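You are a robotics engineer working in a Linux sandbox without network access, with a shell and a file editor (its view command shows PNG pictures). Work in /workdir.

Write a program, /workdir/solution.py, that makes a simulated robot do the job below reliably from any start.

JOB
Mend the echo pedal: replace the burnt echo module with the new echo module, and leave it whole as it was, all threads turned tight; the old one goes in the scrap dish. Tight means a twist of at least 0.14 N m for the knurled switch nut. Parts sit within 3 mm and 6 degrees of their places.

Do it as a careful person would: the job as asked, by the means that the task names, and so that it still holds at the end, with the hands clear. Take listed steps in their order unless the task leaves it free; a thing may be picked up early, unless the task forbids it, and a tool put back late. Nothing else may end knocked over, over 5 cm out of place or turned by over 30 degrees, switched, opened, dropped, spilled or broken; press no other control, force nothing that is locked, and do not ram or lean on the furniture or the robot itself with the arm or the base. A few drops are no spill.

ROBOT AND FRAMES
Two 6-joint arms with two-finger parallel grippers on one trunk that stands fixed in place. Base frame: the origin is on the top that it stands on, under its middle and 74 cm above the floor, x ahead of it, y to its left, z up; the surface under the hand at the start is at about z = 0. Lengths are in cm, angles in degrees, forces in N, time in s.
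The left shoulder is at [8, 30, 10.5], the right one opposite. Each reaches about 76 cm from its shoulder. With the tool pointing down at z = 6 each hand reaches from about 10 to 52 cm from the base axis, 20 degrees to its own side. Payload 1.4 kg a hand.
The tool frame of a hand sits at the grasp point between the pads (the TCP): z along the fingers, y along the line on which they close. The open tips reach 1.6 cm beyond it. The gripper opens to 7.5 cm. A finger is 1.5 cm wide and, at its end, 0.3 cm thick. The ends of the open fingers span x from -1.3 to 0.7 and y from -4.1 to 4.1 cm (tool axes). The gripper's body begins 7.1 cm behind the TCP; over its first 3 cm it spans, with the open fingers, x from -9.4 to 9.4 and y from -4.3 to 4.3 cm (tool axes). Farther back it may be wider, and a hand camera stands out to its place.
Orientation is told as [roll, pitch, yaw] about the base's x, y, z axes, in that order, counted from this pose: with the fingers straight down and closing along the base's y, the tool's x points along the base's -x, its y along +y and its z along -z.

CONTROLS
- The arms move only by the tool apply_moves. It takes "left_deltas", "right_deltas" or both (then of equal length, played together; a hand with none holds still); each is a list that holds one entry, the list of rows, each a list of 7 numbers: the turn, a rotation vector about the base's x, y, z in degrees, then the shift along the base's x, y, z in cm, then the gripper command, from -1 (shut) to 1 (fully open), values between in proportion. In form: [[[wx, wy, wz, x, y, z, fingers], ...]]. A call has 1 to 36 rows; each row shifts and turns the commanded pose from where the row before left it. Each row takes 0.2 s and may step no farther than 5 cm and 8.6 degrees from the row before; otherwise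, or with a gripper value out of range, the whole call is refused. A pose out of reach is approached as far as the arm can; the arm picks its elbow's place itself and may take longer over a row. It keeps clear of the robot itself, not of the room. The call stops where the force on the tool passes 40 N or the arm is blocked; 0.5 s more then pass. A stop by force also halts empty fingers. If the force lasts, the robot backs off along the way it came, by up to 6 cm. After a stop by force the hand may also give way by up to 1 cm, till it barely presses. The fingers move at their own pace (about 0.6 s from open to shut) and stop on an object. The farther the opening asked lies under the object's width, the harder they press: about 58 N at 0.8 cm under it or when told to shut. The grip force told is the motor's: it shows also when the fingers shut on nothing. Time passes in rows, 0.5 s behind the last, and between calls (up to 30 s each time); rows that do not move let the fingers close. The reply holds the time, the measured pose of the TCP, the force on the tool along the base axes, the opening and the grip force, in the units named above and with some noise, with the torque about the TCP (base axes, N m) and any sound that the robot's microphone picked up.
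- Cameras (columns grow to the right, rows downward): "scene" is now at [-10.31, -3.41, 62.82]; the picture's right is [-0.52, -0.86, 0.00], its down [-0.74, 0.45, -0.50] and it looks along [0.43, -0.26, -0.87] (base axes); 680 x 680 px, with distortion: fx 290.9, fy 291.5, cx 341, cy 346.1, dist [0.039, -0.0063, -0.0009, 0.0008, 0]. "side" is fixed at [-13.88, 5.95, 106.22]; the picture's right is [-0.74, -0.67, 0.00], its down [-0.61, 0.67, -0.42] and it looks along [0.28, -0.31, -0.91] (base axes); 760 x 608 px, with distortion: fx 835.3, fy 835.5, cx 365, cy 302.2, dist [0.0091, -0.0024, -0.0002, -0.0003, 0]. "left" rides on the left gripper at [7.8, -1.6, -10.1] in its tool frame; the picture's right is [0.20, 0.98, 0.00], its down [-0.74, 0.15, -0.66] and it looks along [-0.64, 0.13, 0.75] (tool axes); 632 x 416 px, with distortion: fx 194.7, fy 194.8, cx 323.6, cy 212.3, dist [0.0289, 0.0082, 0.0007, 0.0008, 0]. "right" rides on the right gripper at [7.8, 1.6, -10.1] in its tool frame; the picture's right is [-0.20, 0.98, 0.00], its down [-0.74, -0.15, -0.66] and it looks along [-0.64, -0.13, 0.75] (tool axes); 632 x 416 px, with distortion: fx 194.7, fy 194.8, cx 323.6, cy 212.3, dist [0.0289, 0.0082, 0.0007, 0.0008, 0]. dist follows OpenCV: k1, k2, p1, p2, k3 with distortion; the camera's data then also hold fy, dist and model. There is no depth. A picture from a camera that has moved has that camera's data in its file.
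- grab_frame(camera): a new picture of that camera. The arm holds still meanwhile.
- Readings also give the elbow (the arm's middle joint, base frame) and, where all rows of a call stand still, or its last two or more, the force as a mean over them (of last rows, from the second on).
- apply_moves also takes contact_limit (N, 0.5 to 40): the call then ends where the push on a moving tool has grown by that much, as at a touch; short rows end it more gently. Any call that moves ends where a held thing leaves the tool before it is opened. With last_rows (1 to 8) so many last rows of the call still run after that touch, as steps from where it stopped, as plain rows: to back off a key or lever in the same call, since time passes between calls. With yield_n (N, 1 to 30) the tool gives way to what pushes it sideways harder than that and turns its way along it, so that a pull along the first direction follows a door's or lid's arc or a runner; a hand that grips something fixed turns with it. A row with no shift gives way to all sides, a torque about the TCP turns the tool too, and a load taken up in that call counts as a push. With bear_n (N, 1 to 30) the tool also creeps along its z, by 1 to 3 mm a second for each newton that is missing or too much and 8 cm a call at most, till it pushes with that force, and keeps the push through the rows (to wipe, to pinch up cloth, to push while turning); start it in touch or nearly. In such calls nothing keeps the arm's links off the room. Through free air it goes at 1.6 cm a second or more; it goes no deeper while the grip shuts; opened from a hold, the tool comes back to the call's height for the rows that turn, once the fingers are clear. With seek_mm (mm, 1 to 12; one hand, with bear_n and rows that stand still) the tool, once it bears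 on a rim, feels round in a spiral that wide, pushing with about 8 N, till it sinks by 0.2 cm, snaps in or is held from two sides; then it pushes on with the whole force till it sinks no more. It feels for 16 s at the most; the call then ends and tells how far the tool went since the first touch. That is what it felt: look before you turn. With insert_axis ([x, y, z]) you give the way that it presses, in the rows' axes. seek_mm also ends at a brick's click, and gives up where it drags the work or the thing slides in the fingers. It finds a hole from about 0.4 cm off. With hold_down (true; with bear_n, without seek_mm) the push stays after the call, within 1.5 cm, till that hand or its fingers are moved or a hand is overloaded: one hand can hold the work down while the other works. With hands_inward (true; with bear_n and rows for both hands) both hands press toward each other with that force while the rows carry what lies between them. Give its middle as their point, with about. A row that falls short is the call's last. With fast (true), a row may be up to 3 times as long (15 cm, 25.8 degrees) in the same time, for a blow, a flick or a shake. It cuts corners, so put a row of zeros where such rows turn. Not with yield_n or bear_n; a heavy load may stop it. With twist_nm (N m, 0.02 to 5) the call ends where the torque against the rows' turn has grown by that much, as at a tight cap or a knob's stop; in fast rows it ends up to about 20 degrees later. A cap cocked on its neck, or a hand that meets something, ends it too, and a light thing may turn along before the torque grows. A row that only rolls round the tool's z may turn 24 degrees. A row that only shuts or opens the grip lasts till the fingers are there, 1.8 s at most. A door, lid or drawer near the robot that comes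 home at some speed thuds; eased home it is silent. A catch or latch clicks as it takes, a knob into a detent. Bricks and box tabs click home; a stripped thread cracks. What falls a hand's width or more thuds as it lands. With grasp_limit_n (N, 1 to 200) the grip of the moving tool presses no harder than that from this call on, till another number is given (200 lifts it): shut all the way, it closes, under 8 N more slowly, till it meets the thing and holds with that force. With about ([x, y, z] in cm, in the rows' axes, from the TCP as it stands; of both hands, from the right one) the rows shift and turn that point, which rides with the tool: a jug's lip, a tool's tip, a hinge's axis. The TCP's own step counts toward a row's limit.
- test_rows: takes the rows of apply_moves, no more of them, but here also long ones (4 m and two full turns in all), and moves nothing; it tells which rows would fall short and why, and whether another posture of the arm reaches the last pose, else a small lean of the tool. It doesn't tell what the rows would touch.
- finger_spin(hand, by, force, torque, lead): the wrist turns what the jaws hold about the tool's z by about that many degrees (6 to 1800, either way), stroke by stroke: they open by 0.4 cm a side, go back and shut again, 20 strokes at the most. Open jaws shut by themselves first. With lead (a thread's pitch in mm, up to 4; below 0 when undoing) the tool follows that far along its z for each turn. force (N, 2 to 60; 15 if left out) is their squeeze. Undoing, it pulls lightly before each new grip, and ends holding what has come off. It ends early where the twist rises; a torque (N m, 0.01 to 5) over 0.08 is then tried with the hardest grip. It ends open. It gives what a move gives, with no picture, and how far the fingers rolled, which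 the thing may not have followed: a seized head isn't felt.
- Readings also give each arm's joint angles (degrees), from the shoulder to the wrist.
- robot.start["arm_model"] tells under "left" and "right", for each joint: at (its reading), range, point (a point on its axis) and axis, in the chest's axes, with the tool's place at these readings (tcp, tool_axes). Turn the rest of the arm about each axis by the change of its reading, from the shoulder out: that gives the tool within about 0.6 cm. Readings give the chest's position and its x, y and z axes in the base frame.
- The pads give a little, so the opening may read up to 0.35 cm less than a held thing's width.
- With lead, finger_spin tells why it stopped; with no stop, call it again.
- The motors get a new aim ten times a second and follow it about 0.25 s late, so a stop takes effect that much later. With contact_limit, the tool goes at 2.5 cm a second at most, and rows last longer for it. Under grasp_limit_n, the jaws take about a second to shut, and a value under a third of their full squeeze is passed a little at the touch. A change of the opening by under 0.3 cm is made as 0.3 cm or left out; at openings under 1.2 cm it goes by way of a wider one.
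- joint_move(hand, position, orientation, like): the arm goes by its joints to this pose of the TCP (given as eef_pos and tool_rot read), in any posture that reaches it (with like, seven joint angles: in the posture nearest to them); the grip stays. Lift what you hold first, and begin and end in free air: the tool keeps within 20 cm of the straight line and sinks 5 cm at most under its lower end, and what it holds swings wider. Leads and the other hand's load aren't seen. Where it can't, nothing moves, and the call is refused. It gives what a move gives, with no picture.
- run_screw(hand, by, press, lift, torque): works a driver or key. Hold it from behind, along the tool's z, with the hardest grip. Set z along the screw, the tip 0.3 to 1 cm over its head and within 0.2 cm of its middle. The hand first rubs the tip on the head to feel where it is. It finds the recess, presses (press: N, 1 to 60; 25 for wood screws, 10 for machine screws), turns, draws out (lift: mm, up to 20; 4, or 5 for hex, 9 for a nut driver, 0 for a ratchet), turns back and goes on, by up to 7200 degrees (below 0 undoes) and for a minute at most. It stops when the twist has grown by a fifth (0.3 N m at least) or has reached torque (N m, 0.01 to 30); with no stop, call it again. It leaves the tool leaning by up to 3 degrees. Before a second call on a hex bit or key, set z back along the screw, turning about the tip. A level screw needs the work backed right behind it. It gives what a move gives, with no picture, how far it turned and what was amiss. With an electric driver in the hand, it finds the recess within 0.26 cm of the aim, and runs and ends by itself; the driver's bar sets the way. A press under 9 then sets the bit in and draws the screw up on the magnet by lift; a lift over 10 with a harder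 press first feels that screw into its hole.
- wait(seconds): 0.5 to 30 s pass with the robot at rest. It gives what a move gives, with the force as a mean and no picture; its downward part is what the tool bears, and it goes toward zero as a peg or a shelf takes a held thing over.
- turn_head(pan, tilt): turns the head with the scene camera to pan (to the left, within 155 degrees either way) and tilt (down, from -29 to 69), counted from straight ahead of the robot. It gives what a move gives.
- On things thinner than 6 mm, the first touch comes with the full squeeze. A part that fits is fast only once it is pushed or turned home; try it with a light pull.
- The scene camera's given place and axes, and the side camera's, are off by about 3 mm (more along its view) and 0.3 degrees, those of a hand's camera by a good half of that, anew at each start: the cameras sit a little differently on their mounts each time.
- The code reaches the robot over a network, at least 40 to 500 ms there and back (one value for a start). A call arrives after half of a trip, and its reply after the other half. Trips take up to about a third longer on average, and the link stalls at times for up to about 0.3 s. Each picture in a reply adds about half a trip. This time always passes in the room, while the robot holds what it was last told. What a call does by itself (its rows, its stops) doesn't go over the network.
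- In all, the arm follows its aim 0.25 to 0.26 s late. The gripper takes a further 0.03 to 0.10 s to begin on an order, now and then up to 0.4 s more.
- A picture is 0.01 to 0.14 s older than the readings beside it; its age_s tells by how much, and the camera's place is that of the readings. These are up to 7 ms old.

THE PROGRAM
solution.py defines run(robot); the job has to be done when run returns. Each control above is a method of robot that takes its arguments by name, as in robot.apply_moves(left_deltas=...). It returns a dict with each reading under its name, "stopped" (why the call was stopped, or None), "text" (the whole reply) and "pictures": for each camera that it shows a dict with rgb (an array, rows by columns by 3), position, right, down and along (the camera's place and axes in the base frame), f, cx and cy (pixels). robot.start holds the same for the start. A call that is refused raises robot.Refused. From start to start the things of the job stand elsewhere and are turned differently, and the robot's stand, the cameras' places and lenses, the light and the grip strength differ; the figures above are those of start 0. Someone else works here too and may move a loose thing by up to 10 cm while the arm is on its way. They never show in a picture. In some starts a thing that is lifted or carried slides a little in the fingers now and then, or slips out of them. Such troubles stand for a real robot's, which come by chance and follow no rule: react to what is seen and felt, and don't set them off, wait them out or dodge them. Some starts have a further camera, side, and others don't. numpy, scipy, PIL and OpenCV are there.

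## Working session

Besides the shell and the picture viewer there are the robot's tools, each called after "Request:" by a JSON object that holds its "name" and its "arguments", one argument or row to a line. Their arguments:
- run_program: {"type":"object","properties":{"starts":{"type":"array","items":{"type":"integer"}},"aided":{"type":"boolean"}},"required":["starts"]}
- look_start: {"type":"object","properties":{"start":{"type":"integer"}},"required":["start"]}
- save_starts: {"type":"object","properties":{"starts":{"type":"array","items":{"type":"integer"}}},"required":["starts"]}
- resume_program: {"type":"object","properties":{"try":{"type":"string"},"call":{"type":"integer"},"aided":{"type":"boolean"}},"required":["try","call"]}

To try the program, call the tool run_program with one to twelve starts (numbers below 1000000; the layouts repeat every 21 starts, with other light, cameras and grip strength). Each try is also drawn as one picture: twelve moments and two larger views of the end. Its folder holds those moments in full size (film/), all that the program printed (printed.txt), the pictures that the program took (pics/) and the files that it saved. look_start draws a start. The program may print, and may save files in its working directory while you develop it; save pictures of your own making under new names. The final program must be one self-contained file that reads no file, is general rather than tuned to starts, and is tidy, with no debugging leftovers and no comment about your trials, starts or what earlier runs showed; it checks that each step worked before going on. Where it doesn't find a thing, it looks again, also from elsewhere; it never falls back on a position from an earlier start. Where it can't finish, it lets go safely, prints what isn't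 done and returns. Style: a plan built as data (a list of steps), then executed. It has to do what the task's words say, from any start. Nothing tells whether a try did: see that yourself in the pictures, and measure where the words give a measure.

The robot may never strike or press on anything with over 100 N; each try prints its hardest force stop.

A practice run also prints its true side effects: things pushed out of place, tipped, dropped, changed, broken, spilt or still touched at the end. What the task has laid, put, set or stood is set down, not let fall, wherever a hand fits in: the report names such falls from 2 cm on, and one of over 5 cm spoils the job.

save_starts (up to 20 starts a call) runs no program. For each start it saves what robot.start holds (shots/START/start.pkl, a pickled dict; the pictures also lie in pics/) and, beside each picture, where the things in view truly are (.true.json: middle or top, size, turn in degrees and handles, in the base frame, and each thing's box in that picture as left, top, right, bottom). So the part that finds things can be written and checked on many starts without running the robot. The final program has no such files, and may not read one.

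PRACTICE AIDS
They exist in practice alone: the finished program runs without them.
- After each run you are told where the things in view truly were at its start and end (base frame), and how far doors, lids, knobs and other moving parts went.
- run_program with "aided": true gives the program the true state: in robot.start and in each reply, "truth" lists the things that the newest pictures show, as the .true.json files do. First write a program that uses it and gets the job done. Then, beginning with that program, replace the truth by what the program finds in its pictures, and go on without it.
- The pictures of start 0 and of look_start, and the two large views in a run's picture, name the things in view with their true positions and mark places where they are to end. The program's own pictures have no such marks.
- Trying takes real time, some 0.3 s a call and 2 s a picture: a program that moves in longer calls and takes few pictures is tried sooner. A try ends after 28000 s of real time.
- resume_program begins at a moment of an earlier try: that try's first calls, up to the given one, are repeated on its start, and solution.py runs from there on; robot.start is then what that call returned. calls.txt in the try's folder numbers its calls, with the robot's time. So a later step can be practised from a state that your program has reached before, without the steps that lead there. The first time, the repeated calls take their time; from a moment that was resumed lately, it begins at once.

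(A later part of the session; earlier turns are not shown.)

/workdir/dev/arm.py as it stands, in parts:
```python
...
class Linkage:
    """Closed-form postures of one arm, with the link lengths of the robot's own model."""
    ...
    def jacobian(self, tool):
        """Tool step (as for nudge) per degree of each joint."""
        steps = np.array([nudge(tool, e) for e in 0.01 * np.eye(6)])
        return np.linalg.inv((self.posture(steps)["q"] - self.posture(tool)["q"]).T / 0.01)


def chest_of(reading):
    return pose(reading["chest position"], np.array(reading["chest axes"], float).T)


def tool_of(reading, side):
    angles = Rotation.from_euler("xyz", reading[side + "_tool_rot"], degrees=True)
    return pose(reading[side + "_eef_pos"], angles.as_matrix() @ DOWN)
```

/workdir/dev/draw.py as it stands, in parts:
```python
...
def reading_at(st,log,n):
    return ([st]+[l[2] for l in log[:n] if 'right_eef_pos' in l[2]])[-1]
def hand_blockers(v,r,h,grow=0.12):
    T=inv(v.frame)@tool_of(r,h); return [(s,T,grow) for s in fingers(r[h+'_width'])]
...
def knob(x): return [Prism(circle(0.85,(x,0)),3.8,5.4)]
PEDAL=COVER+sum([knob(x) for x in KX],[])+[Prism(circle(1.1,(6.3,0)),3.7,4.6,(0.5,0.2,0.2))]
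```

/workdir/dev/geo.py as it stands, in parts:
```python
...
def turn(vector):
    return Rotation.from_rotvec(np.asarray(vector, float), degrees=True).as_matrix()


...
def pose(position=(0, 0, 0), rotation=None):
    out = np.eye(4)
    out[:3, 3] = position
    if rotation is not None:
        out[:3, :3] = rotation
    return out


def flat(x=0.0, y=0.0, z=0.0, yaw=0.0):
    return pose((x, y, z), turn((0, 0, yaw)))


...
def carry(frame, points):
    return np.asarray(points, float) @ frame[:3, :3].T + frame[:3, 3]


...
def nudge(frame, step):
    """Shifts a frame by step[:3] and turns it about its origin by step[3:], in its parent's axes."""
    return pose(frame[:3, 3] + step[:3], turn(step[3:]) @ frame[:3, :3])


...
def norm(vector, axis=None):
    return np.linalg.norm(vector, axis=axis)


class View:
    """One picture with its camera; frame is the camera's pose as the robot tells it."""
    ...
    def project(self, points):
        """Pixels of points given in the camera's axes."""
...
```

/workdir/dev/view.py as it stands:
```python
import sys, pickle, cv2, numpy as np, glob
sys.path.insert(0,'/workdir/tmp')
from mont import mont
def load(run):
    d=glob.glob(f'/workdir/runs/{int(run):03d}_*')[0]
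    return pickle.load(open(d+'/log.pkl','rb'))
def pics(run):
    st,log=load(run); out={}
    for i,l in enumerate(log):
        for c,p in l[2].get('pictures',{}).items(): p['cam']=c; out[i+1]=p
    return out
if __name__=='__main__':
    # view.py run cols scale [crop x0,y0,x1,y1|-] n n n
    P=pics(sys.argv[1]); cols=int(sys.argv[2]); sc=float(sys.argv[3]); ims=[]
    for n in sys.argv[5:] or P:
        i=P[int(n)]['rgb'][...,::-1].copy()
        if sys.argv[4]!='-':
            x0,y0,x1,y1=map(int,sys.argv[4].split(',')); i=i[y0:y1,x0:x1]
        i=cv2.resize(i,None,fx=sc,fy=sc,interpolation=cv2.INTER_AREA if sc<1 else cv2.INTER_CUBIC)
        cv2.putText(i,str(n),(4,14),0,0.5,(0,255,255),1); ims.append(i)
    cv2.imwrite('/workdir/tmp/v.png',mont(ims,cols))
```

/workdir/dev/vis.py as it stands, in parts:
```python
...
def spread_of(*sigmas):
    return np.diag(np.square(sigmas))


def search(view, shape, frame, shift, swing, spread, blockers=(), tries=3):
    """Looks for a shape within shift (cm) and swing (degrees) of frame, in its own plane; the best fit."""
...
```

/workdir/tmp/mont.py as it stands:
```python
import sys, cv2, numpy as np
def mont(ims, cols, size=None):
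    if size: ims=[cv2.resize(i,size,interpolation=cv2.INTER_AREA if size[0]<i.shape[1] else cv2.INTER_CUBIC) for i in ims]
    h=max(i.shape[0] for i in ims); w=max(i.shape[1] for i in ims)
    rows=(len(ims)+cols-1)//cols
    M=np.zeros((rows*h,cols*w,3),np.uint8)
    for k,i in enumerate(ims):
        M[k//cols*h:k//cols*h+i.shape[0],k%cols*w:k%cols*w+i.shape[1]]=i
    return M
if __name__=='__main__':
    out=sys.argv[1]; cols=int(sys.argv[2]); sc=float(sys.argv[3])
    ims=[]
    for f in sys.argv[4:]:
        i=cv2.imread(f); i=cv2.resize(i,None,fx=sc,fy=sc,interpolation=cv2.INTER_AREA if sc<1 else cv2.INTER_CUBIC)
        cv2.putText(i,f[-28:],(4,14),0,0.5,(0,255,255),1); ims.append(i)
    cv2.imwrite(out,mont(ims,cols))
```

View /workdir/tmp/v.png

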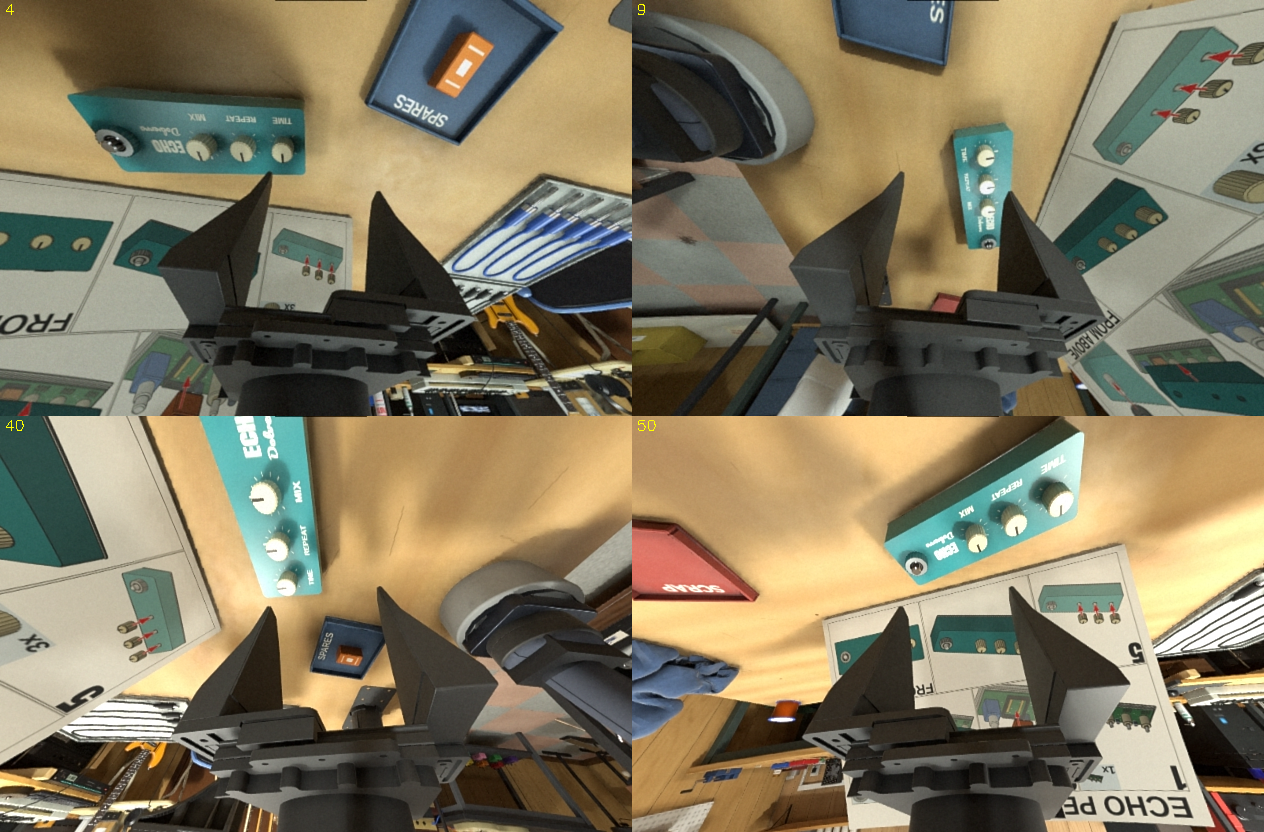

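```bash
cd /workdir; cat > dev/ex3.py <<'E'
from draw import *
import pickle, os
from scipy.spatial.transform import Rotation
def tool(x,y,z,yaw=0,pitch=0,lean=0): return pose((x,y,z),turn((0,0,yaw))@turn((lean,0,0))@turn((0,pitch,0))@DOWN)
def rpy(T): return Rotation.from_matrix(T[:3,:3]@DOWN).as_euler('xyz',degrees=True)
KP=np.array([80,80,80,10,10,10.])
class X:
    def __init__(s,robot):
        s.r=robot; s.st=robot.start; s.last=robot.start; s.log=[]; s.ped={}; s.n=0
        s.w={h:min(7.5,s.last[h+'_width']) for h in ('left','right')}
        s.cmd={h:s.T(h) for h in s.w}; s.K={h:Linkage(s.st['arm_model'][h],chest_of(s.st)) for h in s.w}
        s.out=open('out.txt','w'); s.tru={}; s.note(s.st)
    def note(s,r):
        for n in {t['name'] for t in r.get('truth',[])}: s.tru[n]=[t for t in r['truth'] if t['name']==n]
    def p(s,*a): print(*a,file=s.out,flush=True)
    def mark(s):
        pickle.dump({k:v for k,v in s.__dict__.items() if k not in('r','out','log')},open(f'state{s.n}.pkl','wb')); s.p('MARK',s.n)
    @staticmethod
    def resume(robot,path):
        s=X.__new__(X); s.__dict__.update(pickle.load(open(path,'rb'))); s.r=robot; s.log=[]; s.out=open('out.txt','w'); return s
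    def T(s,h): return tool_of(s.last,h)
    def call(s,name,**k):
        s.n+=1; r=getattr(s.r,name)(**k)
        if 'left_eef_pos' in r: s.last=r
        s.note(r); s.log.append((name,k,r,{h:c.copy() for h,c in s.cmd.items()}))
        ex=[l for l in r['text'].split('\n') if l and not l.startswith(('t:','left_','right_','chest','head pan','right joints','left joints'))]
        if ex and name!='grab_frame': s.p('     ',s.n,name,ex)
        return r
    def rows(s,h,e,n,w=None):
        if w is not None: s.w[h]=w
        return [[*map(float,e[3:]/n),*map(float,e[:3]/n),float(s.w[h]/3.75-1)]]*n
    def rel(s,h,d=(0,0,0),a=(0,0,0),w=None,n=None,still=0,step=2.5,**k):
        e=np.r_[d,a].astype(float); n=n or int(max(1,np.ceil(norm(e[:3])/step),np.ceil(norm(e[3:])/7)))
        rows=s.rows(h,e,n,w)+s.rows(h,0*e,1)*still
        s.cmd[h]=nudge(s.cmd[h],e); r=s.call('apply_moves',**{h+'_deltas':[rows]},**k)
        if r['stopped'] or 'bear_n' in k or 'yield_n' in k: s.cmd[h]=s.T(h)
        return r
    def go(s,h,G,**k):
        e=gap(G,s.cmd[h]); return s.rel(h,e[:3],e[3:],**k)
    def to(s,h,G,it=3,tol=0.04,**k):
        s.go(h,G,**k)
        for i in range(it):
            e=gap(G,s.T(h))
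            if norm(e[:3])<tol: break
            s.rel(h,e[:3]*0.8,e[3:]*0.6)
    def W(s):
        t=s.tru['echo pedal base'][0]; return flat(*t['centre'][:2],0,t['yaw'])
    def P(s,h): return s.ped.get(h,s.W())
    def at(s,h,L,**k): s.to(h,s.P(h)@L,**k); s.show(h,'at')
    def pic(s,c):
        r=s.call('grab_frame',camera=c); s.p(s.n,'pic',c,'#',len(s.log)); return View(r['pictures'][c])
    def see(s,h,shape=None,wide=None,keep=True):
        v=s.pic(h); shape=shape or PEDAL; bl=hand_blockers(v,s.last,h); wide=h not in s.ped if wide is None else wide
        f=search(v,shape,inv(v.frame)@s.P(h),*((2.5,8,spread_of(1,1,1,4,4,4)) if wide else (1,3,spread_of(.5,.5,.3,1,1,2))),bl)
        L=inv(v.frame@f.frame)@s.T(h); s.p('   fit',round(f.match,2),int(f.seen),'tcp in pedal',L[:3,3],rpy(L))
        if f.match>0.6 and keep: s.ped[h]=v.frame@f.frame
        elif wide: raise RuntimeError('bad fit')
        return v
    def show(s,h,tag=''):
        r=s.last; L=inv(s.P(h))@s.T(h)
        s.p(s.n,tag,'t',r['t'],h,L[:3,3],rpy(L).round(1),'cmd-p',gap(s.cmd[h],s.T(h)),'F',r.get(h+'_mean force',r[h+'_force']),'M',r[h+'_moment'],'w',r[h+'_width'],r[h+'_finger_force'],r['stopped'] or '')
    def tr(s):
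        s.p('   TRUTH',[(t['name'][-6:],*t['centre'],t['yaw'],t['tilt']) for t in s.log[-1][2]['truth'] if any(k in t['name'] for k in('echo pedal b','echo pedal c','module','nut','knob'))])
    def ff(s,h,F,M=(0,0,0)):
        J=s.K[h].jacobian(s.T(h)); Jr=J*np.r_[[0.01]*3,[np.pi/180]*3][:,None]*180/np.pi
        return J@np.degrees(Jr.T@np.r_[F,M]/KP)
    def save(s): pickle.dump((s.st,s.log),open('log.pkl','wb'))
E
cat > solution.py <<'E'
import sys; sys.path.insert(0,'/workdir/dev')
from ex3 import *
def run(robot):
    e=X(robot); h='right'; w='left'
    try:
        e.rel(h,(-6,0,0)); e.rel(w,(-12,0,2))
        e.at(w,tool(-7,0,11,90),w=2.5,it=0); e.see(w)
        e.at(w,tool(-6.2,0,8,90),it=2); e.see(w)
        e.at(h,tool(8,0,11,90,0,30),w=0,it=0); e.see(h)
        for x in (4,2,1,0,-1,-2,-3,-4,-6):
            g=gap(e.P(h)@tool(x,0,7.6,90,0,30),e.cmd[h])
            r=e.call('test_rows',right_deltas=[e.rows(h,g,1)])
        e.at(h,tool(3.6,0,7,90,0,30),it=1); e.see(h); e.pic('side')
        e.at(h,tool(3.6,0,5.8,90,0,30),it=2); e.mark()
        e.rel(h,still=8,bear_n=20,insert_axis=[0,0,-1],hold_down=True); e.show(h,'bear'); e.see(h,keep=False); e.tr()
        e.at(w,tool(-6.2,0,7.5,90),it=2); e.see(w)
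        e.at(w,tool(-6.2,0,5.6,90),it=2); e.see(w); e.pic('side')
        e.rel(w,w=0,still=2); e.show(w); e.see(w); e.mark()
        for i in range(8):
            f=e.ff(w,(0,0,3)); r=e.rel(w,f[:3],f[3:],still=2); e.show(w,'pull'); e.show(h); e.tr()
            if 'pop' in r['text']: break
        e.pic(w); e.pic('side')
    finally: e.save()
E
python3 - <<'E'
import sys; sys.path.insert(0,'/workdir/dev')
from ex3 import *
print(tool(0,0,0,90,0,30))
E
```

```text
[[-0.   -0.87 -0.5   0.  ]
 [-1.    0.    0.    0.  ]
 [ 0.    0.5  -0.87  0.  ]
 [ 0.    0.    0.    1.  ]]
```

Request:
{"name": "run_program", "arguments": {
  "starts": [8],
  "aided": true
}}

```text
start 8: the program ran to its end; ended at 44 s after 45 calls; force stops 0; side effects: ep cover is still touched; ep knob0 is still touched; picture: runs/009_start8/film.png
truly, at the start (base frame, cm): echo pedal base middle [24.3, -7.7, 2.7], turned -77.0 degrees; echo pedal cover middle [24.3, -7.6, 2.2], turned -77.0 degrees; new echo module middle [14.2, 10.8, 1.3], turned -95.0 degrees; knurled switch nut middle [25.8, -13.8, 4.1], turned -77.0 degrees; pedal knob middle [22.9, -1.6, 4.6], turned -77.0 degrees; pedal knob middle [23.6, -4.7, 4.6], turned -77.0 degrees; pedal knob middle [24.4, -7.8, 4.6], turned -77.0 degrees; scrap dish top [22.5, -40.2, 0.4], turned -106.0 degrees; patch lead middle [34.7, 33.7, 0.7]; power plug middle [46.7, 31.6, 0.9], turned -90.0 degrees; power plug middle [46.7, 35.6, 0.9], turned -90.0 degrees; power plug middle [46.7, 38.8, 0.9], turned -90.0 degrees; patch lead middle [34.7, 40.9, 0.7]; patch plug middle [24.8, 31.6, 1.1], turned -90.0 degrees; patch lead tray middle [31.2, 40.8, 0.5], turned -90.0 degrees; power plug middle [46.7, 42.8,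 0.9], turned -90.0 degrees
truly, at the end (base frame, cm): echo pedal base middle [24.3, -7.6, 2.7], turned -77.0 degrees; echo pedal cover middle [24.3, -7.6, 2.1], turned -77.0 degrees; new echo module middle [14.2, 10.8, 1.3], turned -95.0 degrees; knurled switch nut middle [25.8, -13.7, 4.1], turned -77.0 degrees; pedal knob middle [23.0, -3.2, 6.9], turned -77.0 degrees; pedal knob middle [23.6, -4.7, 4.6], turned -77.0 degrees; pedal knob middle [24.4, -7.8, 4.6], turned -77.0 degrees; echo pedal leaflet middle [43.1, -11.3, 13.3], turned -87.0 degrees; spares dish middle [14.6, 10.7, 0.7], turned -95.0 degrees; scrap dish middle [22.5, -40.2, 0.7], turned -106.0 degrees; patch plug middle [24.8, 31.6, 1.1], turned -90.0 degrees; patch lead middle [34.7, 33.7, 0.7]; patch plug middle [24.8, 35.6, 1.1], turned -90.0 degrees; patch plug middle [24.8, 38.8, 1.1], turned -90.0 degrees; power plug middle [46.7, 31.6, 0.9], turned -90.0 degrees
```

```bash
cd /workdir; cut -c1-330 runs/009_start8/out.txt | sed -e "s/('l base'/(B/g; s/('module'[^)]*), //; s/('ch nut'[^)]*), //; s/(' cover'[^)]*), //; s/'l knob'/K/g"; python3 dev/view.py 9 2 1 - $(grep ' pic side' runs/009_start8/out.txt | sed 's/.*# //' | tail -2) $(grep ' pic left' runs/009_start8/out.txt | sed 's/.*# //' | tail -2)
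```

```text
3 at t 6.6 left [-7.04 -0.08 11.11] [-0.6  0.1 90. ] cmd-p [ 0.09 -0.02 -0.11  0.61  0.04 -0.  ] F [-2.2, 3.1, -1.8] M [-0.05, 0.01, -0.07] w 2.53 0.0 
4 pic left # 4
   fit 0.86 392 tcp in pedal [-7.97  1.07 11.23] [ 3.24  0.24 87.93]
7 at t 10.7 left [-6.16  0.01  8.07] [-0.2 -0.2 89.8] cmd-p [-0.16 -0.12 -0.4   0.12  0.43  0.23] F [0.8, 1.3, 1.2] M [0.06, -0.04, -0.01] w 2.53 0.1 
8 pic left # 8
   fit 0.82 378 tcp in pedal [-6.05  0.14  8.1 ] [ 0.13 -0.14 89.94]
9 at t 13.3 right [ 7.97 -0.01 11.24] [29.8 -0.3 90.1] cmd-p [ 0.02 -0.02 -0.24  0.13  0.34 -0.1 ] F [-1.7, 0.0, 0.7] M [-0.09, -0.02, 0.01] w 0.0 41.0 
10 pic right # 10
   fit 0.89 394 tcp in pedal [ 7.98 -0.11 11.68] [29.35 -0.77 88.06]
      11 test_rows ['every row is in reach']
      12 test_rows ['every row is in reach']
      13 test_rows ['every row is in reach']
      14 test_rows ['every row is in reach']
      15 test_rows ['right hand would fall short: row 1 (row 1: the arm would meet the other arm; short by 0.8 cm and 0.0 degrees; no clear posture reaches the last pose from here; it does with the tool turned by [8.0, 12.0, 5.0] degrees about the base axes)']
      16 test_rows ['right hand would fall short: row 1 (row 1: the arm would meet the other arm; short by 1.6 cm and 0.0 degrees; no clear posture reaches the last pose from here; it does with the tool turned by [8.0, 12.0, 5.0] degrees about the base axes)']
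      17 test_rows ['right hand would fall short: row 1 (row 1: the arm would meet the other arm; short by 2.5 cm and 0.0 degrees; no clear posture reaches the last pose from here; it does with the tool turned by [14.0, 4.0, 0.0] degrees about the base axes)']
      18 test_rows ['right hand would fall short: row 1 (row 1: the arm would meet the other arm; short by 3.5 cm and 1.0 degrees; no clear posture reaches the last pose from here; it does with the tool turned by [14.0, 4.0, 0.0] degrees about the base axes)']
      19 test_rows ['right hand would fall short: row 1 (row 1: the arm would meet the other arm; short by 5.4 cm and 1.0 degrees; no clear posture reaches the last pose from here; it does with the tool turned by [29.0, 8.0, 0.0] degrees about the base axes)']
21 at t 19.2 right [ 3.65 -0.01  6.82] [30.   0.3 90.1] cmd-p [ 0.03  0.09 -0.08 -0.1  -0.1  -0.09] F [0.1, 0.7, 1.2] M [0.02, 0.01, 0.02] w 0.0 41.5 
22 pic right # 22
   fit 0.83 367 tcp in pedal [ 3.6  -0.23  6.77] [30.03  0.65 90.01]
23 pic side # 23
26 at t 23.3 right [ 3.62 -0.03  5.77] [30.  -0.1 89.9] cmd-p [ 0.05  0.02 -0.16 -0.26  0.24  0.19] F [-0.9, 0.2, 0.7] M [0.05, 0.03, -0.01] w 0.0 41.6 
MARK 26
27 bear t 25.9 right [2.97 0.21 5.2 ] [34.1  0.1 88.7] cmd-p [0. 0. 0. 0. 0. 0.] F [1.3, -4.12, 13.86] M [-0.02, 0.06, 0.0] w 0.0 41.5 
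28 pic right # 28
   fit 0.82 362 tcp in pedal [2.95 0.12 5.38] [34.56  0.17 88.64]
   TRUTH [(B, 24.3, -7.6, 2.7, -77.0, 0), (K, 22.9, -1.6, 4.6, -77.0, 0), (K, 23.6, -4.7, 4.6, -77.0, 0), (K, 24.4, -7.8, 4.6, -77.0, 0)]
31 at t 29.8 left [-6.27 -0.    7.48] [ 0.2  0.1 90. ] cmd-p [-0.05 -0.17  0.01 -0.41 -0.18 -0.  ] F [0.6, -0.7, 0.3] M [0.02, 0.05, -0.01] w 2.53 0.1 
32 pic left # 32
   fit 0.77 373 tcp in pedal [-6.18 -0.02  7.45] [ 0.35  0.15 89.96]
35 at t 33.5 left [-6.2   0.02  5.55] [-0.1  0.  90. ] cmd-p [-0.17  0.04 -0.18  0.42  0.14 -0.16] F [-0.9, 1.2, 0.3] M [-0.01, -0.07, 0.02] w 2.53 0.0 
36 pic left # 36
   fit 0.72 348 tcp in pedal [-6.04 -0.02  5.53] [-0.12  0.04 89.99]
37 pic side # 37
38  t 36.1 left [-6.04 -0.05  5.55] [-0.1  0.  90.1] cmd-p [-0.14  0.04 -0.2   0.42  0.14 -0.26] F [-1.08, 2.14, 0.0] M [-0.02, -0.04, 0.01] w 1.59 53.4 
39 pic left # 39
   fit 0.74 329 tcp in pedal [-6.04 -0.06  5.6 ] [-0.04  0.01 90.19]
MARK 39
40 pull t 38.1 left [-6.   -0.12  5.63] [-0.   0.  90.1] cmd-p [-0.09 -0.35  0.5  -1.14  0.06 -0.16] F [-0.2, 1.62, -2.64] M [-0.1, 0.0, -0.04] w 1.59 54.3 
40  t 38.1 right [2.56 0.26 5.13] [36.1  0.6 88.5] cmd-p [ 0.05 -0.41  0.06 -1.82 -0.96  0.22] F [1.0, -7.3, 20.77] M [-0.05, -0.03, 0.01] w 0.0 41.4 
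   TRUTH [(B, 24.3, -7.6, 2.7, -77.0, 0), (K, 22.9, -1.6, 4.6, -77.0, 0), (K, 23.6, -4.7, 4.6, -77.0, 0), (K, 24.4, -7.8, 4.6, -77.0, 0)]
41 pull t 39.6 left [-6.02 -0.08  5.68] [-0.1  0.  90.2] cmd-p [-0.11 -0.81  1.19 -2.6   0.01 -0.26] F [0.29, -0.03, -5.29] M [0.02, -0.04, -0.01] w 1.59 53.9 
41  t 39.6 right [2.55 0.27 5.14] [36.2  0.6 88.5] cmd-p [ 0.05 -0.42  0.05 -1.92 -0.98  0.22] F [0.91, -7.7, 20.78] M [-0.02, -0.03, 0.01] w 0.0 41.2 
   TRUTH [(B, 24.3, -7.6, 2.7, -77.0, 0), (K, 22.9, -1.6, 4.6, -77.0, 0), (K, 23.6, -4.7, 4.6, -77.0, 0), (K, 24.4, -7.8, 4.6, -77.0, 0)]
42 pull t 41.0 left [-5.99 -0.06  5.73] [-0.2 -0.1 90.1] cmd-p [-0.12 -1.23  1.89 -4.1   0.05 -0.17] F [0.61, -0.15, -7.73] M [0.04, -0.08, 0.05] w 1.59 53.9 
42  t 41.0 right [2.55 0.27 5.14] [36.2  0.6 88.5] cmd-p [ 0.05 -0.42  0.05 -1.92 -0.98  0.22] F [0.74, -7.39, 21.04] M [-0.01, -0.02, -0.01] w 0.0 41.6 
   TRUTH [(B, 24.3, -7.6, 2.7, -77.0, 0), (K, 22.9, -1.6, 4.6, -77.0, 0), (K, 23.6, -4.7, 4.6, -77.0, 0), (K, 24.4, -7.8, 4.6, -77.0, 0)]
      43 apply_moves ['heard: pop']
43 pull t 42.4 left [-4.32 -0.38  7.96] [-5.   0.9 89.9] cmd-p [-0.18 -0.14  0.28 -0.77  0.23  0.09] F [1.73, -1.88, -0.56] M [0.09, -0.06, -0.03] w 1.59 54.2 
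43  t 42.4 right [2.54 0.27 5.13] [36.2  0.6 88.5] cmd-p [ 0.05 -0.43  0.06 -1.92 -0.98  0.22] F [0.65, -7.44, 20.74] M [-0.03, -0.01, 0.03] w 0.0 41.2 
   TRUTH [(B, 24.3, -7.6, 2.7, -77.0, 0), (K, 23.0, -3.2, 6.9, -77.0, 5), (K, 23.6, -4.7, 4.6, -77.0, 0), (K, 24.4, -7.8, 4.6, -77.0, 0)]
44 pic left # 44
45 pic side # 45
```

View /workdir/tmp/v.png

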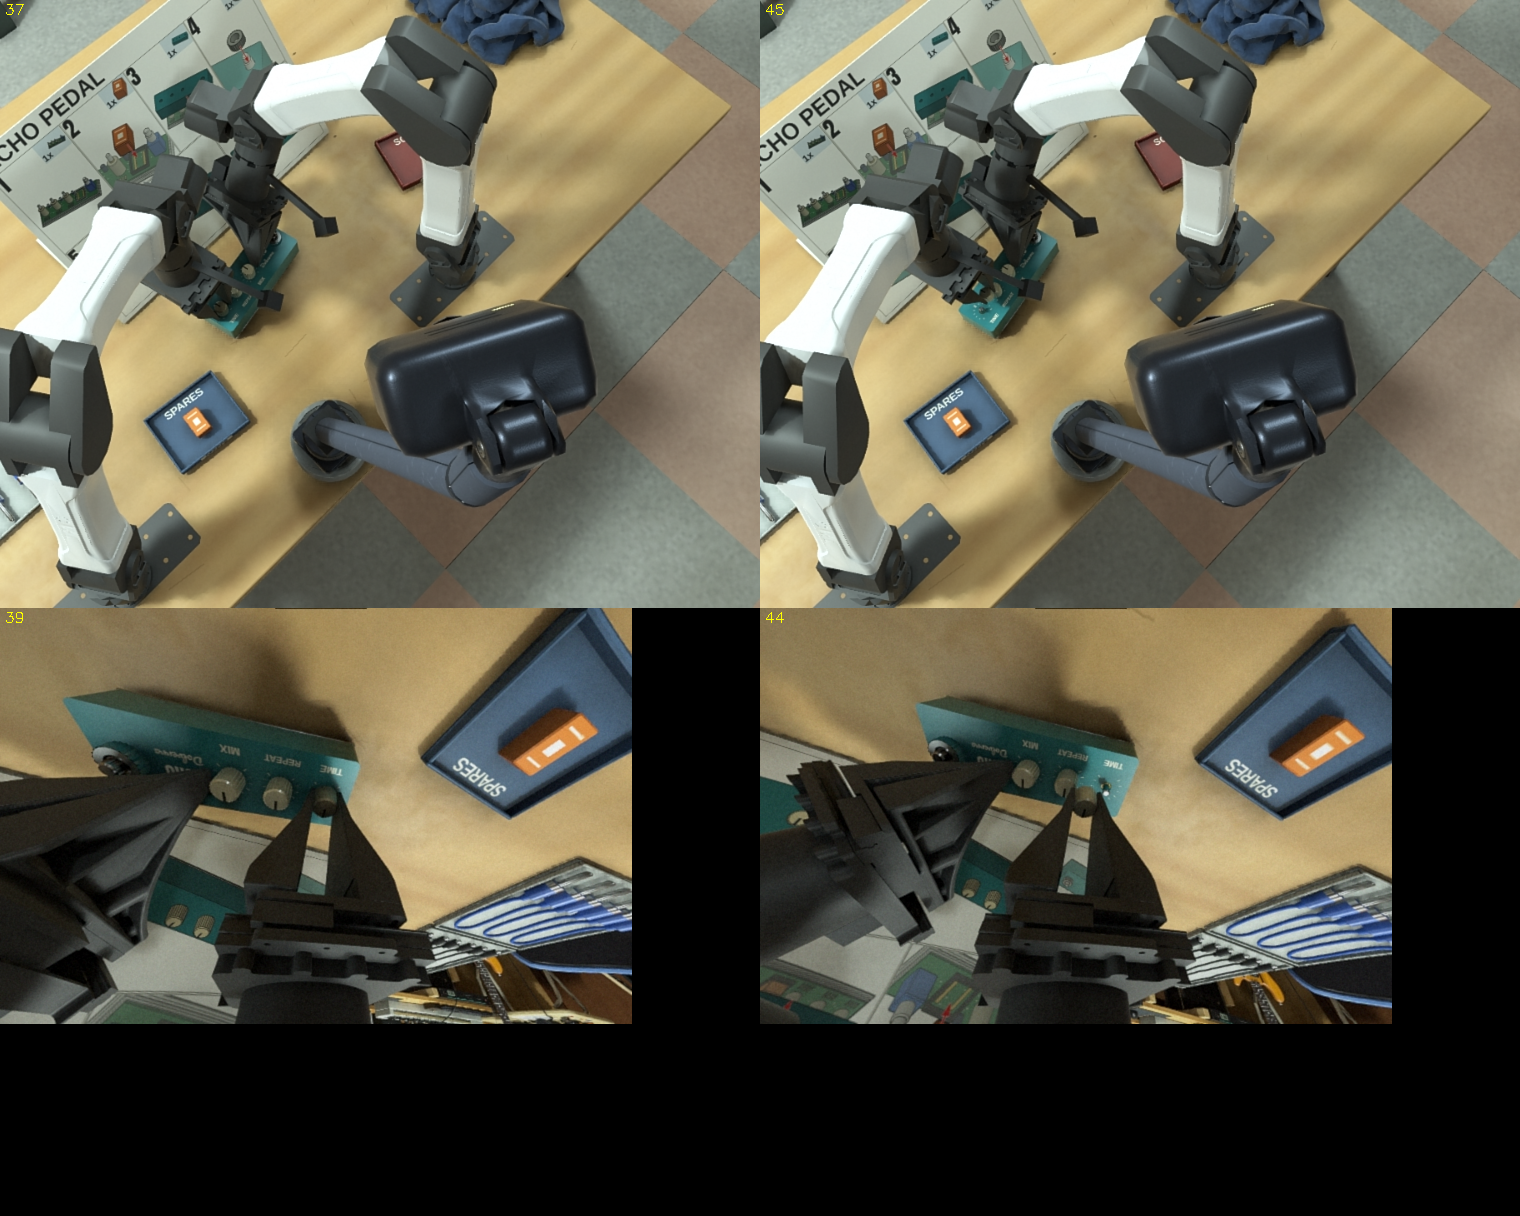

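```bash
cd /workdir; cat > dev/o.sh <<'E'
#!/bin/bash
d=$(ls -d /workdir/runs/$(printf %03d $1)_* | head -1)
cut -c1-${2:-300} $d/out.txt | sed -e "s/('l base'/(B/g; s/'module'/M/g; s/'ch nut'/N/; s/' cover'/C/; s/'l knob'/K/g; s/  */ /g; s/\.0,/,/g"
E
chmod +x dev/o.sh
cat > solution.py <<'E'
import sys; sys.path.insert(0,'/workdir/dev')
from ex3 import *
def run(robot):
    e=X.resume(robot,'/workdir/runs/009_start8/state39.pkl'); h='right'; w='left'
    try:
        done=[]
        for i,x in enumerate(KX):
            shape=COVER+sum([knob(k) for k in KX[i:]],[])+PEDAL[-1:]
            if i:
                if i==2:
                    e.rel(h,(0,0,2)); e.at(h,tool(6.3,0,9,90,0,30),it=0); e.at(h,tool(8.3,0,9,90,0,35),it=0)
                    e.at(h,tool(7.7,1.8,5.6,90,0,35),it=2); f=e.ff(h,(0,0,-20)); e.rel(h,(0,0,-0.6)); e.rel(h,f[:3],f[3:],n=5); e.show(h,'press')
                e.at(w,tool(x,0,7.5,90),it=1,w=2.5); e.see(w,shape)
                e.at(w,tool(x,0,5.6,90),it=2); e.rel(w,w=0,still=1)
            for k in range(7):
                r=e.rel(w,(0,0,0.6),still=2); e.show(w,'pull')
                if 'pop' in r['text']: break
            e.tr(); e.at(w,tool(x-1,0,9,90),it=0); e.pic(w)
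            e.at(w,tool(-9+3.5*i,-7.5,9,90),it=0); e.at(w,tool(-9+3.5*i,-7.5,2.8,90),it=0)
            e.rel(w,(0,0,-2),n=8,contact_limit=3); e.show(w,'down'); e.tr()
            e.rel(w,w=2.6); e.rel(w,(0,0,6)); e.tr()
            e.mark()
        e.rel(h,(0,0,5)); e.at(h,tool(9,0,11,90),it=0,w=3); e.see(h,COVER+PEDAL[-1:])
        e.at(w,tool(-3,0,9,90,0,-25),it=0,w=0); e.see(w,COVER+PEDAL[-1:]); e.mark()
    finally: e.save()
E
```

```text
(no output)
```

Request:
{"name": "resume_program", "arguments": {
  "try": "009_start8",
  "call": 39,
  "aided": true
}}

```text
start 8: the program ran to its end; ended at 117 s after 64 calls; force stops 1, the hardest at 43 N; side effects: none; picture: runs/010_start8/film.png
truly, at the start (base frame, cm): echo pedal base middle [24.3, -7.7, 2.7], turned -77.0 degrees; echo pedal cover middle [24.3, -7.6, 2.2], turned -77.0 degrees; new echo module middle [14.2, 10.8, 1.3], turned -95.0 degrees; knurled switch nut middle [25.8, -13.8, 4.1], turned -77.0 degrees; pedal knob middle [22.9, -1.6, 4.6], turned -77.0 degrees; pedal knob middle [23.6, -4.7, 4.6], turned -77.0 degrees; pedal knob middle [24.4, -7.8, 4.6], turned -77.0 degrees; scrap dish top [22.5, -40.2, 0.4], turned -106.0 degrees; patch lead middle [34.7, 33.7, 0.7]; power plug middle [46.7, 31.6, 0.9], turned -90.0 degrees; power plug middle [46.7, 35.6, 0.9], turned -90.0 degrees; power plug middle [46.7, 38.8, 0.9], turned -90.0 degrees; patch lead middle [34.7, 40.9, 0.7]; patch plug middle [24.8, 31.6, 1.1], turned -90.0 degrees; patch lead tray middle [31.2, 40.8, 0.5], turned -90.0 degrees; power plug middle [46.7, 42.8, 0.9], turned -90.0 degrees
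truly, at the end (base frame, cm): echo pedal base middle [18.7, -8.1, 3.5], turned -57.0 degrees; echo pedal cover middle [18.7, -8.1, 3.0], turned -57.0 degrees; new echo module middle [14.2, 10.8, 1.3], turned -95.0 degrees; knurled switch nut middle [22.3, -13.5, 4.4], turned -57.0 degrees; pedal knob middle [15.1, -0.2, 0.8], turned -77.0 degrees; pedal knob middle [13.2, -6.0, 0.8], turned -67.0 degrees; pedal knob middle [19.0, -8.4, 5.3], turned -57.0 degrees; scrap dish top [22.5, -40.2, 0.4], turned -106.0 degrees; echo pedal leaflet middle [43.6, -11.2, 13.3], turned -86.0 degrees; spares dish middle [14.6, 10.7, 0.7], turned -95.0 degrees; scrap dish middle [22.5, -40.2, 0.7], turned -106.0 degrees; patch plug middle [24.8, 31.6, 1.1], turned -90.0 degrees; patch lead middle [34.7, 33.7, 0.7]; patch plug middle [24.8, 35.6, 1.1], turned -90.0 degrees; power plug middle [46.7, 31.6, 0.9], turned -90.0 degrees; patch plug middle [24.8, 38.8, 1.1], turned -90.0 degrees
```

```bash
cd /workdir; dev/o.sh 10 230
```

```text
40 pull t 38.1 left [-6.14 -0.11 5.63] [ 0.3 0.1 90.1] cmd-p [-0.07 -0.04 0.37 0.15 -0.03 -0.16] F [-1.93, 3.36, -4.71] M [-0.08, 0.04, -0.03] w 1.59 54.2 
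41 pull t 39.5 left [-6.19 -0.12 5.67] [ 0.4 0.1 90.1] cmd-p [-0.05 -0.09 0.94 0.06 -0.06 -0.16] F [-3.47, 4.87, -9.04] M [-0.13, 0.01, 0.0] w 1.59 53.9 
42 pull t 40.9 left [-6.18 -0.02 5.7 ] [ 0.9 -0.1 90.1] cmd-p [-0.15 -0.11 1.51 -0.48 0.01 -0.16] F [-2.97, 4.67, -11.75] M [-0.29, 0.06, -0.03] w 1.59 53.8 
 43 apply_moves ['heard: pop']
43 pull t 42.3 left [-5.91 0.03 7.58] [ 0.4 -0.4 90.1] cmd-p [-0.22 -0. 0.21 -0.07 0.42 -0.16] F [-0.97, 1.62, -1.43] M [0, -0.09, -0.01] w 1.59 53.5 
 TRUTH [(B, 24.4, -7.6, 2.7, -77, 0), (C, 24.4, -7.6, 2.1, -77, 0), (M, 14.2, 10.8, 1.3, -95, 0), (N, 25.8, -13.7, 4.1, -77, 0), (K, 23, -1.5, 6.6, -77, 0), (K, 23.7, -4.6, 4
44 at t 43.4 left [-7. 0.1 8.93] [-0. -0.6 90.1] cmd-p [-0.15 0.17 0.06 -0.12 0.57 -0.19] F [0.7, -2.3, -0.7] M [0.02, -0.04, 0.06] w 1.59 53.4 
45 pic left # 6
46 at t 45.5 left [-8.97 -7.58 9.04] [ 0.4 0.2 90. ] cmd-p [ 0.07 0.04 -0.05 -0.3 -0.31 0.01] F [2.1, -2.4, 1.3] M [0, 0.04, -0.08] w 1.59 54.7 
47 at t 46.9 left [-8.94 -7.64 3.07] [-0.3 0.2 90. ] cmd-p [ 0.13 0.07 -0.28 0.38 -0.13 0.01] F [0.8, 0.5, 1.6] M [0.04, 0.09, -0.01] w 1.59 54.6 
 48 apply_moves ["stopped in row 6 (left hand): the force on the tool changed by as much as was asked; the commanded pose now lies on the row's line, as far along as the tool got"]
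48 down t 48.8 left [-9.04 -7.63 2.23] [-0. 0.2 90.1] cmd-p [0. 0. 0. 0. 0. 0.] F [-0.6, 0.2, 0.3] M [-0.05, 0.01, 0.0] w 1.59 54.5 stopped in row 6 (left hand): the force on the tool changed by as much as was asked; the comman
 TRUTH [(B, 24.4, -7.5, 2.7, -77, 0), (C, 24.4, -7.5, 2.1, -77, 0), (M, 14.2, 10.8, 1.3, -95, 0), (N, 25.8, -13.7, 4.1, -77, 0), (K, 15.2, -0.8, 0.9, -77, 1), (K, 23.7, -4.6, 4
 TRUTH [(B, 24.4, -7.5, 2.7, -77, 0), (C, 24.4, -7.5, 2.1, -77, 0), (M, 14.2, 10.8, 1.3, -95, 0), (N, 25.8, -13.7, 4.1, -77, 0), (K, 15.2, -0.8, 0.8, -76, 0), (K, 23.7, -4.6, 4
MARK 50
52 at t 54.3 left [-3.05 0.05 7.51] [ 0.1 -0.1 89.8] cmd-p [-0.09 -0.16 0.06 0.1 0.41 0.1 ] F [-6.5, 9.1, -2.8] M [-0.04, -0.1, 0.08] w 2.6 0.0 
53 pic left # 14
 fit 0.75 321 tcp in pedal [-3.11 0.03 7.6 ] [-0.53 -0.48 89.85]
56 at t 58.0 left [-2.92 0.01 5.57] [-0.1 -0.3 89.8] cmd-p [-0.15 -0.11 0.04 0.22 0.77 0.3 ] F [-1.6, 2.8, -0.5] M [-0.01, -0.02, 0.0] w 2.6 0.1 
58 pull t 60.8 left [-3. 0.07 5.63] [ 0.5 -0.2 89.8] cmd-p [-0.19 -0.21 0.59 -0.33 0.52 0.3 ] F [-2.02, 3.33, -4.75] M [-0.21, -0.01, -0.02] w 1.59 53.7 
59 pull t 62.2 left [-3.03 0.09 5.66] [ 1. 0. 89.8] cmd-p [-0.2 -0.24 1.16 -0.77 0.2 0.3 ] F [-2.59, 3.65, -6.14] M [-0.34, -0.07, -0.01] w 1.59 53.7 
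60 pull t 63.6 left [-3.03 0.06 5.67] [ 1.5 0.1 89.8] cmd-p [-0.17 -0.23 1.75 -1.22 -0.02 0.31] F [-3.45, 5.31, -7.74] M [-0.45, -0.12, 0.06] w 1.59 54.1 
61 pull t 65.1 left [-3.06 0.07 5.69] [ 1.9 -0.1 89.8] cmd-p [-0.17 -0.27 2.33 -1.66 0.07 0.31] F [-3.62, 6.2, -11.23] M [-0.56, -0.09, -0.02] w 1.59 54.5 
 62 apply_moves ['heard: pop']
62 pull t 66.5 left [-2.61 0.21 7.26] [ 1.5 -0.3 89.7] cmd-p [-0.41 0.03 1.34 -1.33 0.37 0.41] F [2.24, -2.93, -1.48] M [-0.05, -0.14, -0.02] w 1.59 54.2 
 TRUTH [(B, 24.4, -7.5, 2.7, -78, 0), (C, 24.4, -7.5, 2.1, -78, 0), (M, 14.2, 10.8, 1.3, -95, 0), (N, 25.8, -13.6, 4.1, -78, 0), (K, 15.2, -0.8, 0.8, -76, 0), (K, 23.9, -4.8, 6
63 at t 67.5 left [-3.86 0.08 8.82] [ 0.1 -0.6 89.8] cmd-p [-0.11 0.13 0.17 -0.22 0.55 0.12] F [3.1, -6, 1.3] M [0.02, -0.03, 0.05] w 1.59 54.1 
64 pic left # 25
65 at t 69.6 left [-5.45 -7.42 8.62] [ 0.4 0.1 89.8] cmd-p [-0.1 0.05 0.38 -0.33 -0.2 0.22] F [0.6, -1.8, 0.5] M [0.01, 0.03, -0.09] w 1.59 54.5 
66 at t 71.0 left [-5.38 -7.36 2.82] [-0.3 0.1 89.8] cmd-p [-0.16 0.08 -0.03 0.35 -0.03 0.21] F [1.1, -0.5, 2.5] M [0.08, 0.06, -0.04] w 1.59 54.0 
 67 apply_moves ["stopped in row 3 (left hand): the force on the tool changed by as much as was asked; the commanded pose now lies on the row's line, as far along as the tool got"]
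67 down t 72.4 left [-5.42 -7.33 2.54] [-0.2 0.1 89.9] cmd-p [0. 0. 0. 0. 0. 0.] F [1.1, -0.2, 0.5] M [0.01, 0, 0.04] w 1.59 53.8 stopped in row 3 (left hand): the force on the tool changed by as much as was asked; the command
 TRUTH [(B, 24.4, -7.5, 2.7, -78, 0), (C, 24.4, -7.4, 2.1, -78, 0), (M, 14.2, 10.8, 1.3, -95, 0), (N, 25.8, -13.6, 4.1, -78, 0), (K, 15.2, -0.8, 0.8, -76, 0), (K, 16.2, -4.2, 1
 TRUTH [(B, 24.4, -7.5, 2.7, -78, 0), (C, 24.4, -7.4, 2.1, -78, 0), (M, 14.2, 10.8, 1.3, -95, 0), (N, 25.8, -13.6, 4.1, -78, 0), (K, 15.2, -0.8, 0.8, -76, 0), (K, 16.4, -4.4, 0
MARK 69
71 at t 77.3 right [ 5.67 -0.05 5.54] [29.5 0.2 91.2] cmd-p [ 0.23 -0.62 3.46 0.49 -0.01 -1.22] F [-5.4, 3.8, -0.4] M [0.09, -0.03, -0.11] w 0.0 41.4 
72 at t 78.3 right [7.9 0.01 5.66] [33.5 -0.6 91. ] cmd-p [ 0.11 -0.41 3.34 1.24 1.03 -1.01] F [2.9, 5.4, 1.5] M [-0.08, 0.06, -0.09] w 0.0 41.6 
 74 apply_moves ['the right forearm leant on something, up to 6 N']
 75 apply_moves ['the right forearm leant on something, up to 5 N']
75 at t 81.6 right [7.25 0.76 5.27] [35.8 3.6 90.1] cmd-p [ 3.36 -0.3 0.9 -0.22 -7.99 0.26] F [-7, -3.4, 12.5] M [0.17, 0.02, 0.02] w 0.0 41.4 
 77 apply_moves ['stops so far: 1, the hardest at 43 N', 'stopped in row 5 (right hand): the force on the tool passed its limit at 43 N (the readings are from after the stop); the commanded pose is now the measured one']
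77 press t 84.6 right [ 6.6 -0.17 6.14] [38.6 6.8 89.5] cmd-p [0. 0. 0. 0. 0. 0.] F [-0.6, -0.3, 2.1] M [0.07, 0.15, -0.07] w 0.0 42.1 stopped in row 5 (right hand): the force on the tool passed its limit at 43 N (the readings 
 78 apply_moves ['stops so far: 1, the hardest at 43 N']
 79 apply_moves ['stops so far: 1, the hardest at 43 N']
79 at t 87.2 left [ 0.22 -0.12 7.32] [ 0.3 -0.4 89.9] cmd-p [ 0.17 0.19 0.35 -0.46 0.52 0.19] F [-4.4, 7.6, -3.1] M [-0.06, -0.07, -0.02] w 2.6 0.1 
80 pic left # 41
 fit 0.48 249 tcp in pedal [-0.29 -0.23 7.43] [-0.14 -1.29 90.26]
 81 apply_moves ['stops so far: 1, the hardest at 43 N']
 82 apply_moves ['stops so far: 1, the hardest at 43 N']
 83 apply_moves ['stops so far: 1, the hardest at 43 N']
83 at t 90.8 left [ 0.13 -0.07 5.48] [ 0.3 0. 89.9] cmd-p [ 0.24 -0.01 -0.05 -0.74 0.27 0.26] F [-0.1, -0.5, 0.8] M [0.09, -0.02, 0.02] w 2.6 0.1 
 84 apply_moves ['stops so far: 1, the hardest at 43 N']
 85 apply_moves ['stops so far: 1, the hardest at 43 N']
85 pull t 93.7 left [-0.36 -0.15 5.32] [ 1.2 0.5 89.8] cmd-p [ 0.44 -0.45 0.74 -1.49 -0.44 0.38] F [-3.26, 5.94, -4.01] M [-0.27, -0.07, 0.05] w 0.53 53.6 
 86 apply_moves ['stops so far: 1, the hardest at 43 N']
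86 pull t 95.1 left [-0.32 -0.12 5.43] [ 1.7 0.6 89.8] cmd-p [ 0.41 -0.43 1.23 -1.94 -0.67 0.38] F [-3.38, 6.24, -5.13] M [-0.32, -0.06, 0.01] w 0.53 53.9 
 87 apply_moves ['stops so far: 1, the hardest at 43 N']
87 pull t 96.5 left [-0.28 -0.2 5.61] [ 2.2 0.6 89.8] cmd-p [ 0.47 -0.38 1.65 -2.43 -0.79 0.39] F [-4.53, 8.51, -7.22] M [-0.25, 0.05, -0.03] w 0.51 53.9 
 88 apply_moves ['stops so far: 1, the hardest at 43 N']
88 pull t 97.9 left [-0.3 -0.13 5.9 ] [ 2.5 0.5 89.9] cmd-p [ 0.42 -0.44 1.96 -2.74 -0.78 0.29] F [-4.32, 7.77, -9.38] M [-0.13, 0.08, -0.04] w 0.51 53.8 
 89 apply_moves ['stops so far: 1, the hardest at 43 N']
89 pull t 99.3 left [-0.36 -0.09 6.23] [ 3. 0.2 90.1] cmd-p [ 0.4 -0.53 2.23 -3.3 -0.62 0.09] F [-4.8, 8.37, -9.76] M [-0.01, 0.12, -0.04] w 0.53 54.2 
 90 apply_moves ['stops so far: 1, the hardest at 43 N']
90 pull t 100.8 left [-0.4 -0.05 6.36] [ 3.7 0.2 90.1] cmd-p [ 0.37 -0.58 2.71 -3.98 -0.8 0.1 ] F [-2.78, 4.49, -9.56] M [0.02, 0.11, -0.02] w 0.53 54.2 
 91 apply_moves ['stops so far: 1, the hardest at 43 N']
91 pull t 102.2 left [-0.48 0.08 6.73] [ 4.3 0. 90.1] cmd-p [ 0.27 -0.72 2.94 -4.61 -0.76 0.1 ] F [-4.7, 7.97, -11.72] M [0.08, 0.1, 0.03] w 0.53 54.2 
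 TRUTH [(B, 25.2, -9.5, 3.6, -80, 8), (C, 25.1, -9.5, 3.1, -80, 8), (M, 14.2, 10.8, 1.3, -95, 0), (N, 26.3, -15.9, 4.3, -80, 8), (K, 15.2, -0.8, 0.8, -76, 0), (K, 16.4, -4.4, 0
 92 apply_moves ['stops so far: 1, the hardest at 43 N']
92 at t 103.2 left [-1.12 -0.14 6.48] [ 3.3 -0.5 89.9] cmd-p [ 0.19 -0.11 2.53 -3.28 -0.36 0.12] F [-1.8, 4.7, -7.6] M [0.07, 0.12, 0.1] w 0.53 54.1 
93 pic left # 54
 94 apply_moves ['stops so far: 1, the hardest at 43 N']
94 at t 105.3 left [-1.96 -7. 6.99] [ 1.8 -1.9 90.7] cmd-p [-0.52 0.04 2.01 -2.2 1.36 -0.8 ] F [2.5, -6.8, -3.6] M [0.01, -0.05, 0.03] w 0.53 54.1 
 95 apply_moves ['stops so far: 1, the hardest at 43 N']
95 at t 106.7 left [-2.66 -7.21 6.41] [-0.2 -1. 90.2] cmd-p [-0.07 -0.95 -3.56 -0.03 1.01 -0.28] F [2.2, -2.2, 18.9] M [0.9, -0.03, 0.02] w 0.53 53.8 
 96 apply_moves ['stops so far: 1, the hardest at 43 N', "stopped in row 2 (left hand): the force on the tool changed by as much as was asked; the commanded pose now lies on the row's line, as far along as the tool got"]
96 down t 107.9 left [-3.37 -7.16 6.65] [ 1.3 -1. 90.1] cmd-p [0. 0. 0. 0. 0. 0.] F [0.4, 0, 2.3] M [0.39, 0.1, -0.05] w 0.53 54.4 stopped in row 2 (left hand): the force on the tool changed by as much as was asked; the comman
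 TRUTH [(B, 18.8, -8.2, 3.5, -57, 7), (C, 18.7, -8.1, 3, -57, 7), (M, 14.2, 10.8, 1.3, -95, 0), (N, 22.3, -13.5, 4.4, -57, 7), (K, 15.1, -0.2, 0.8, -77, 0), (K, 13.3, -6.1, 0
 97 apply_moves ['stops so far: 1, the hardest at 43 N']
 98 apply_moves ['stops so far: 1, the hardest at 43 N']
 TRUTH [(B, 18.7, -8.1, 3.5, -57, 7), (C, 18.7, -8.1, 3, -57, 7), (M, 14.2, 10.8, 1.3, -95, 0), (N, 22.3, -13.5, 4.4, -57, 7), (K, 15.1, -0.2, 0.8, -77, 0), (K, 13.2, -6, 0
MARK 98
 99 apply_moves ['stops so far: 1, the hardest at 43 N']
 100 apply_moves ['stops so far: 1, the hardest at 43 N']
100 at t 113.8 right [ 9.5 0.76 10.25] [-2.1 -1.7 92.4] cmd-p [-0.86 0.28 0.75 1.5 2.27 -2.39] F [-5.9, -2.6, -2.6] M [0.16, -0.03, -0.03] w 2.99 0.2 
101 pic right # 62
 fit 0.08 224 tcp in pedal [10.15 2.43 10.31] [-2.05 -1.63 95.63]
 102 apply_moves ['stops so far: 1, the hardest at 43 N']
102 at t 116.0 left [-2.25 0.02 8.52] [-26.1 -0. 90.4] cmd-p [-0.22 0.75 0.43 1.1 0.28 -0.39] F [1.8, -3.9, 0.1] M [0.12, 0.01, 0.03] w 0.0 39.2 
103 pic left # 64
 fit 0.16 210 tcp in pedal [-2.43 0.59 8.59] [-26.17 0.01 92.9 ]
MARK 103
```

```bash
cd /workdir; cat > dev/chk.py <<'E'
from ex3 import *
st,log=load(9)
# view the right hand from the left camera, with the tool-frame boxes drawn
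def boxlines(lo,hi):
    c=np.array([[x,y,z] for x in (lo[0],hi[0]) for y in (lo[1],hi[1]) for z in (lo[2],hi[2])])
    return [(c[i],c[j]) for i in range(8) for j in range(i) if (c[i]!=c[j]).sum()==1]
S=pickle.load(open('/workdir/runs/009_start8/state39.pkl','rb')); ims=[]
for n in (32,):
    v=View(log[n-1][2]['pictures']['left']); r=reading_at(st,log,n)
    T=inv(v.frame)@S['ped']['left']@inv(S['ped']['right'])@tool_of(r,'right')
    sc=3; im=cv2.resize((255*(v.rgb[...,::-1]/255.)**0.5).astype(np.uint8),None,fx=sc,fy=sc,interpolation=cv2.INTER_CUBIC)
    for TT in (T,inv(v.frame)@tool_of(r,'left')):
      for a,b in boxlines((-9.5,-4.3,-9),(0.7,4.3,-5.7)):
        p=v.project(carry(TT,np.linspace(a,b,20))); cv2.polylines(im,[((p+.5)*sc).astype(np.int32)],0,(0,0,255),1,cv2.LINE_AA)
    ims.append(im[400:,:1500])
cv2.imwrite('/workdir/tmp/v.png',ims[0])
E
cd dev; python3 chk.py
```

```text
(no output)
```

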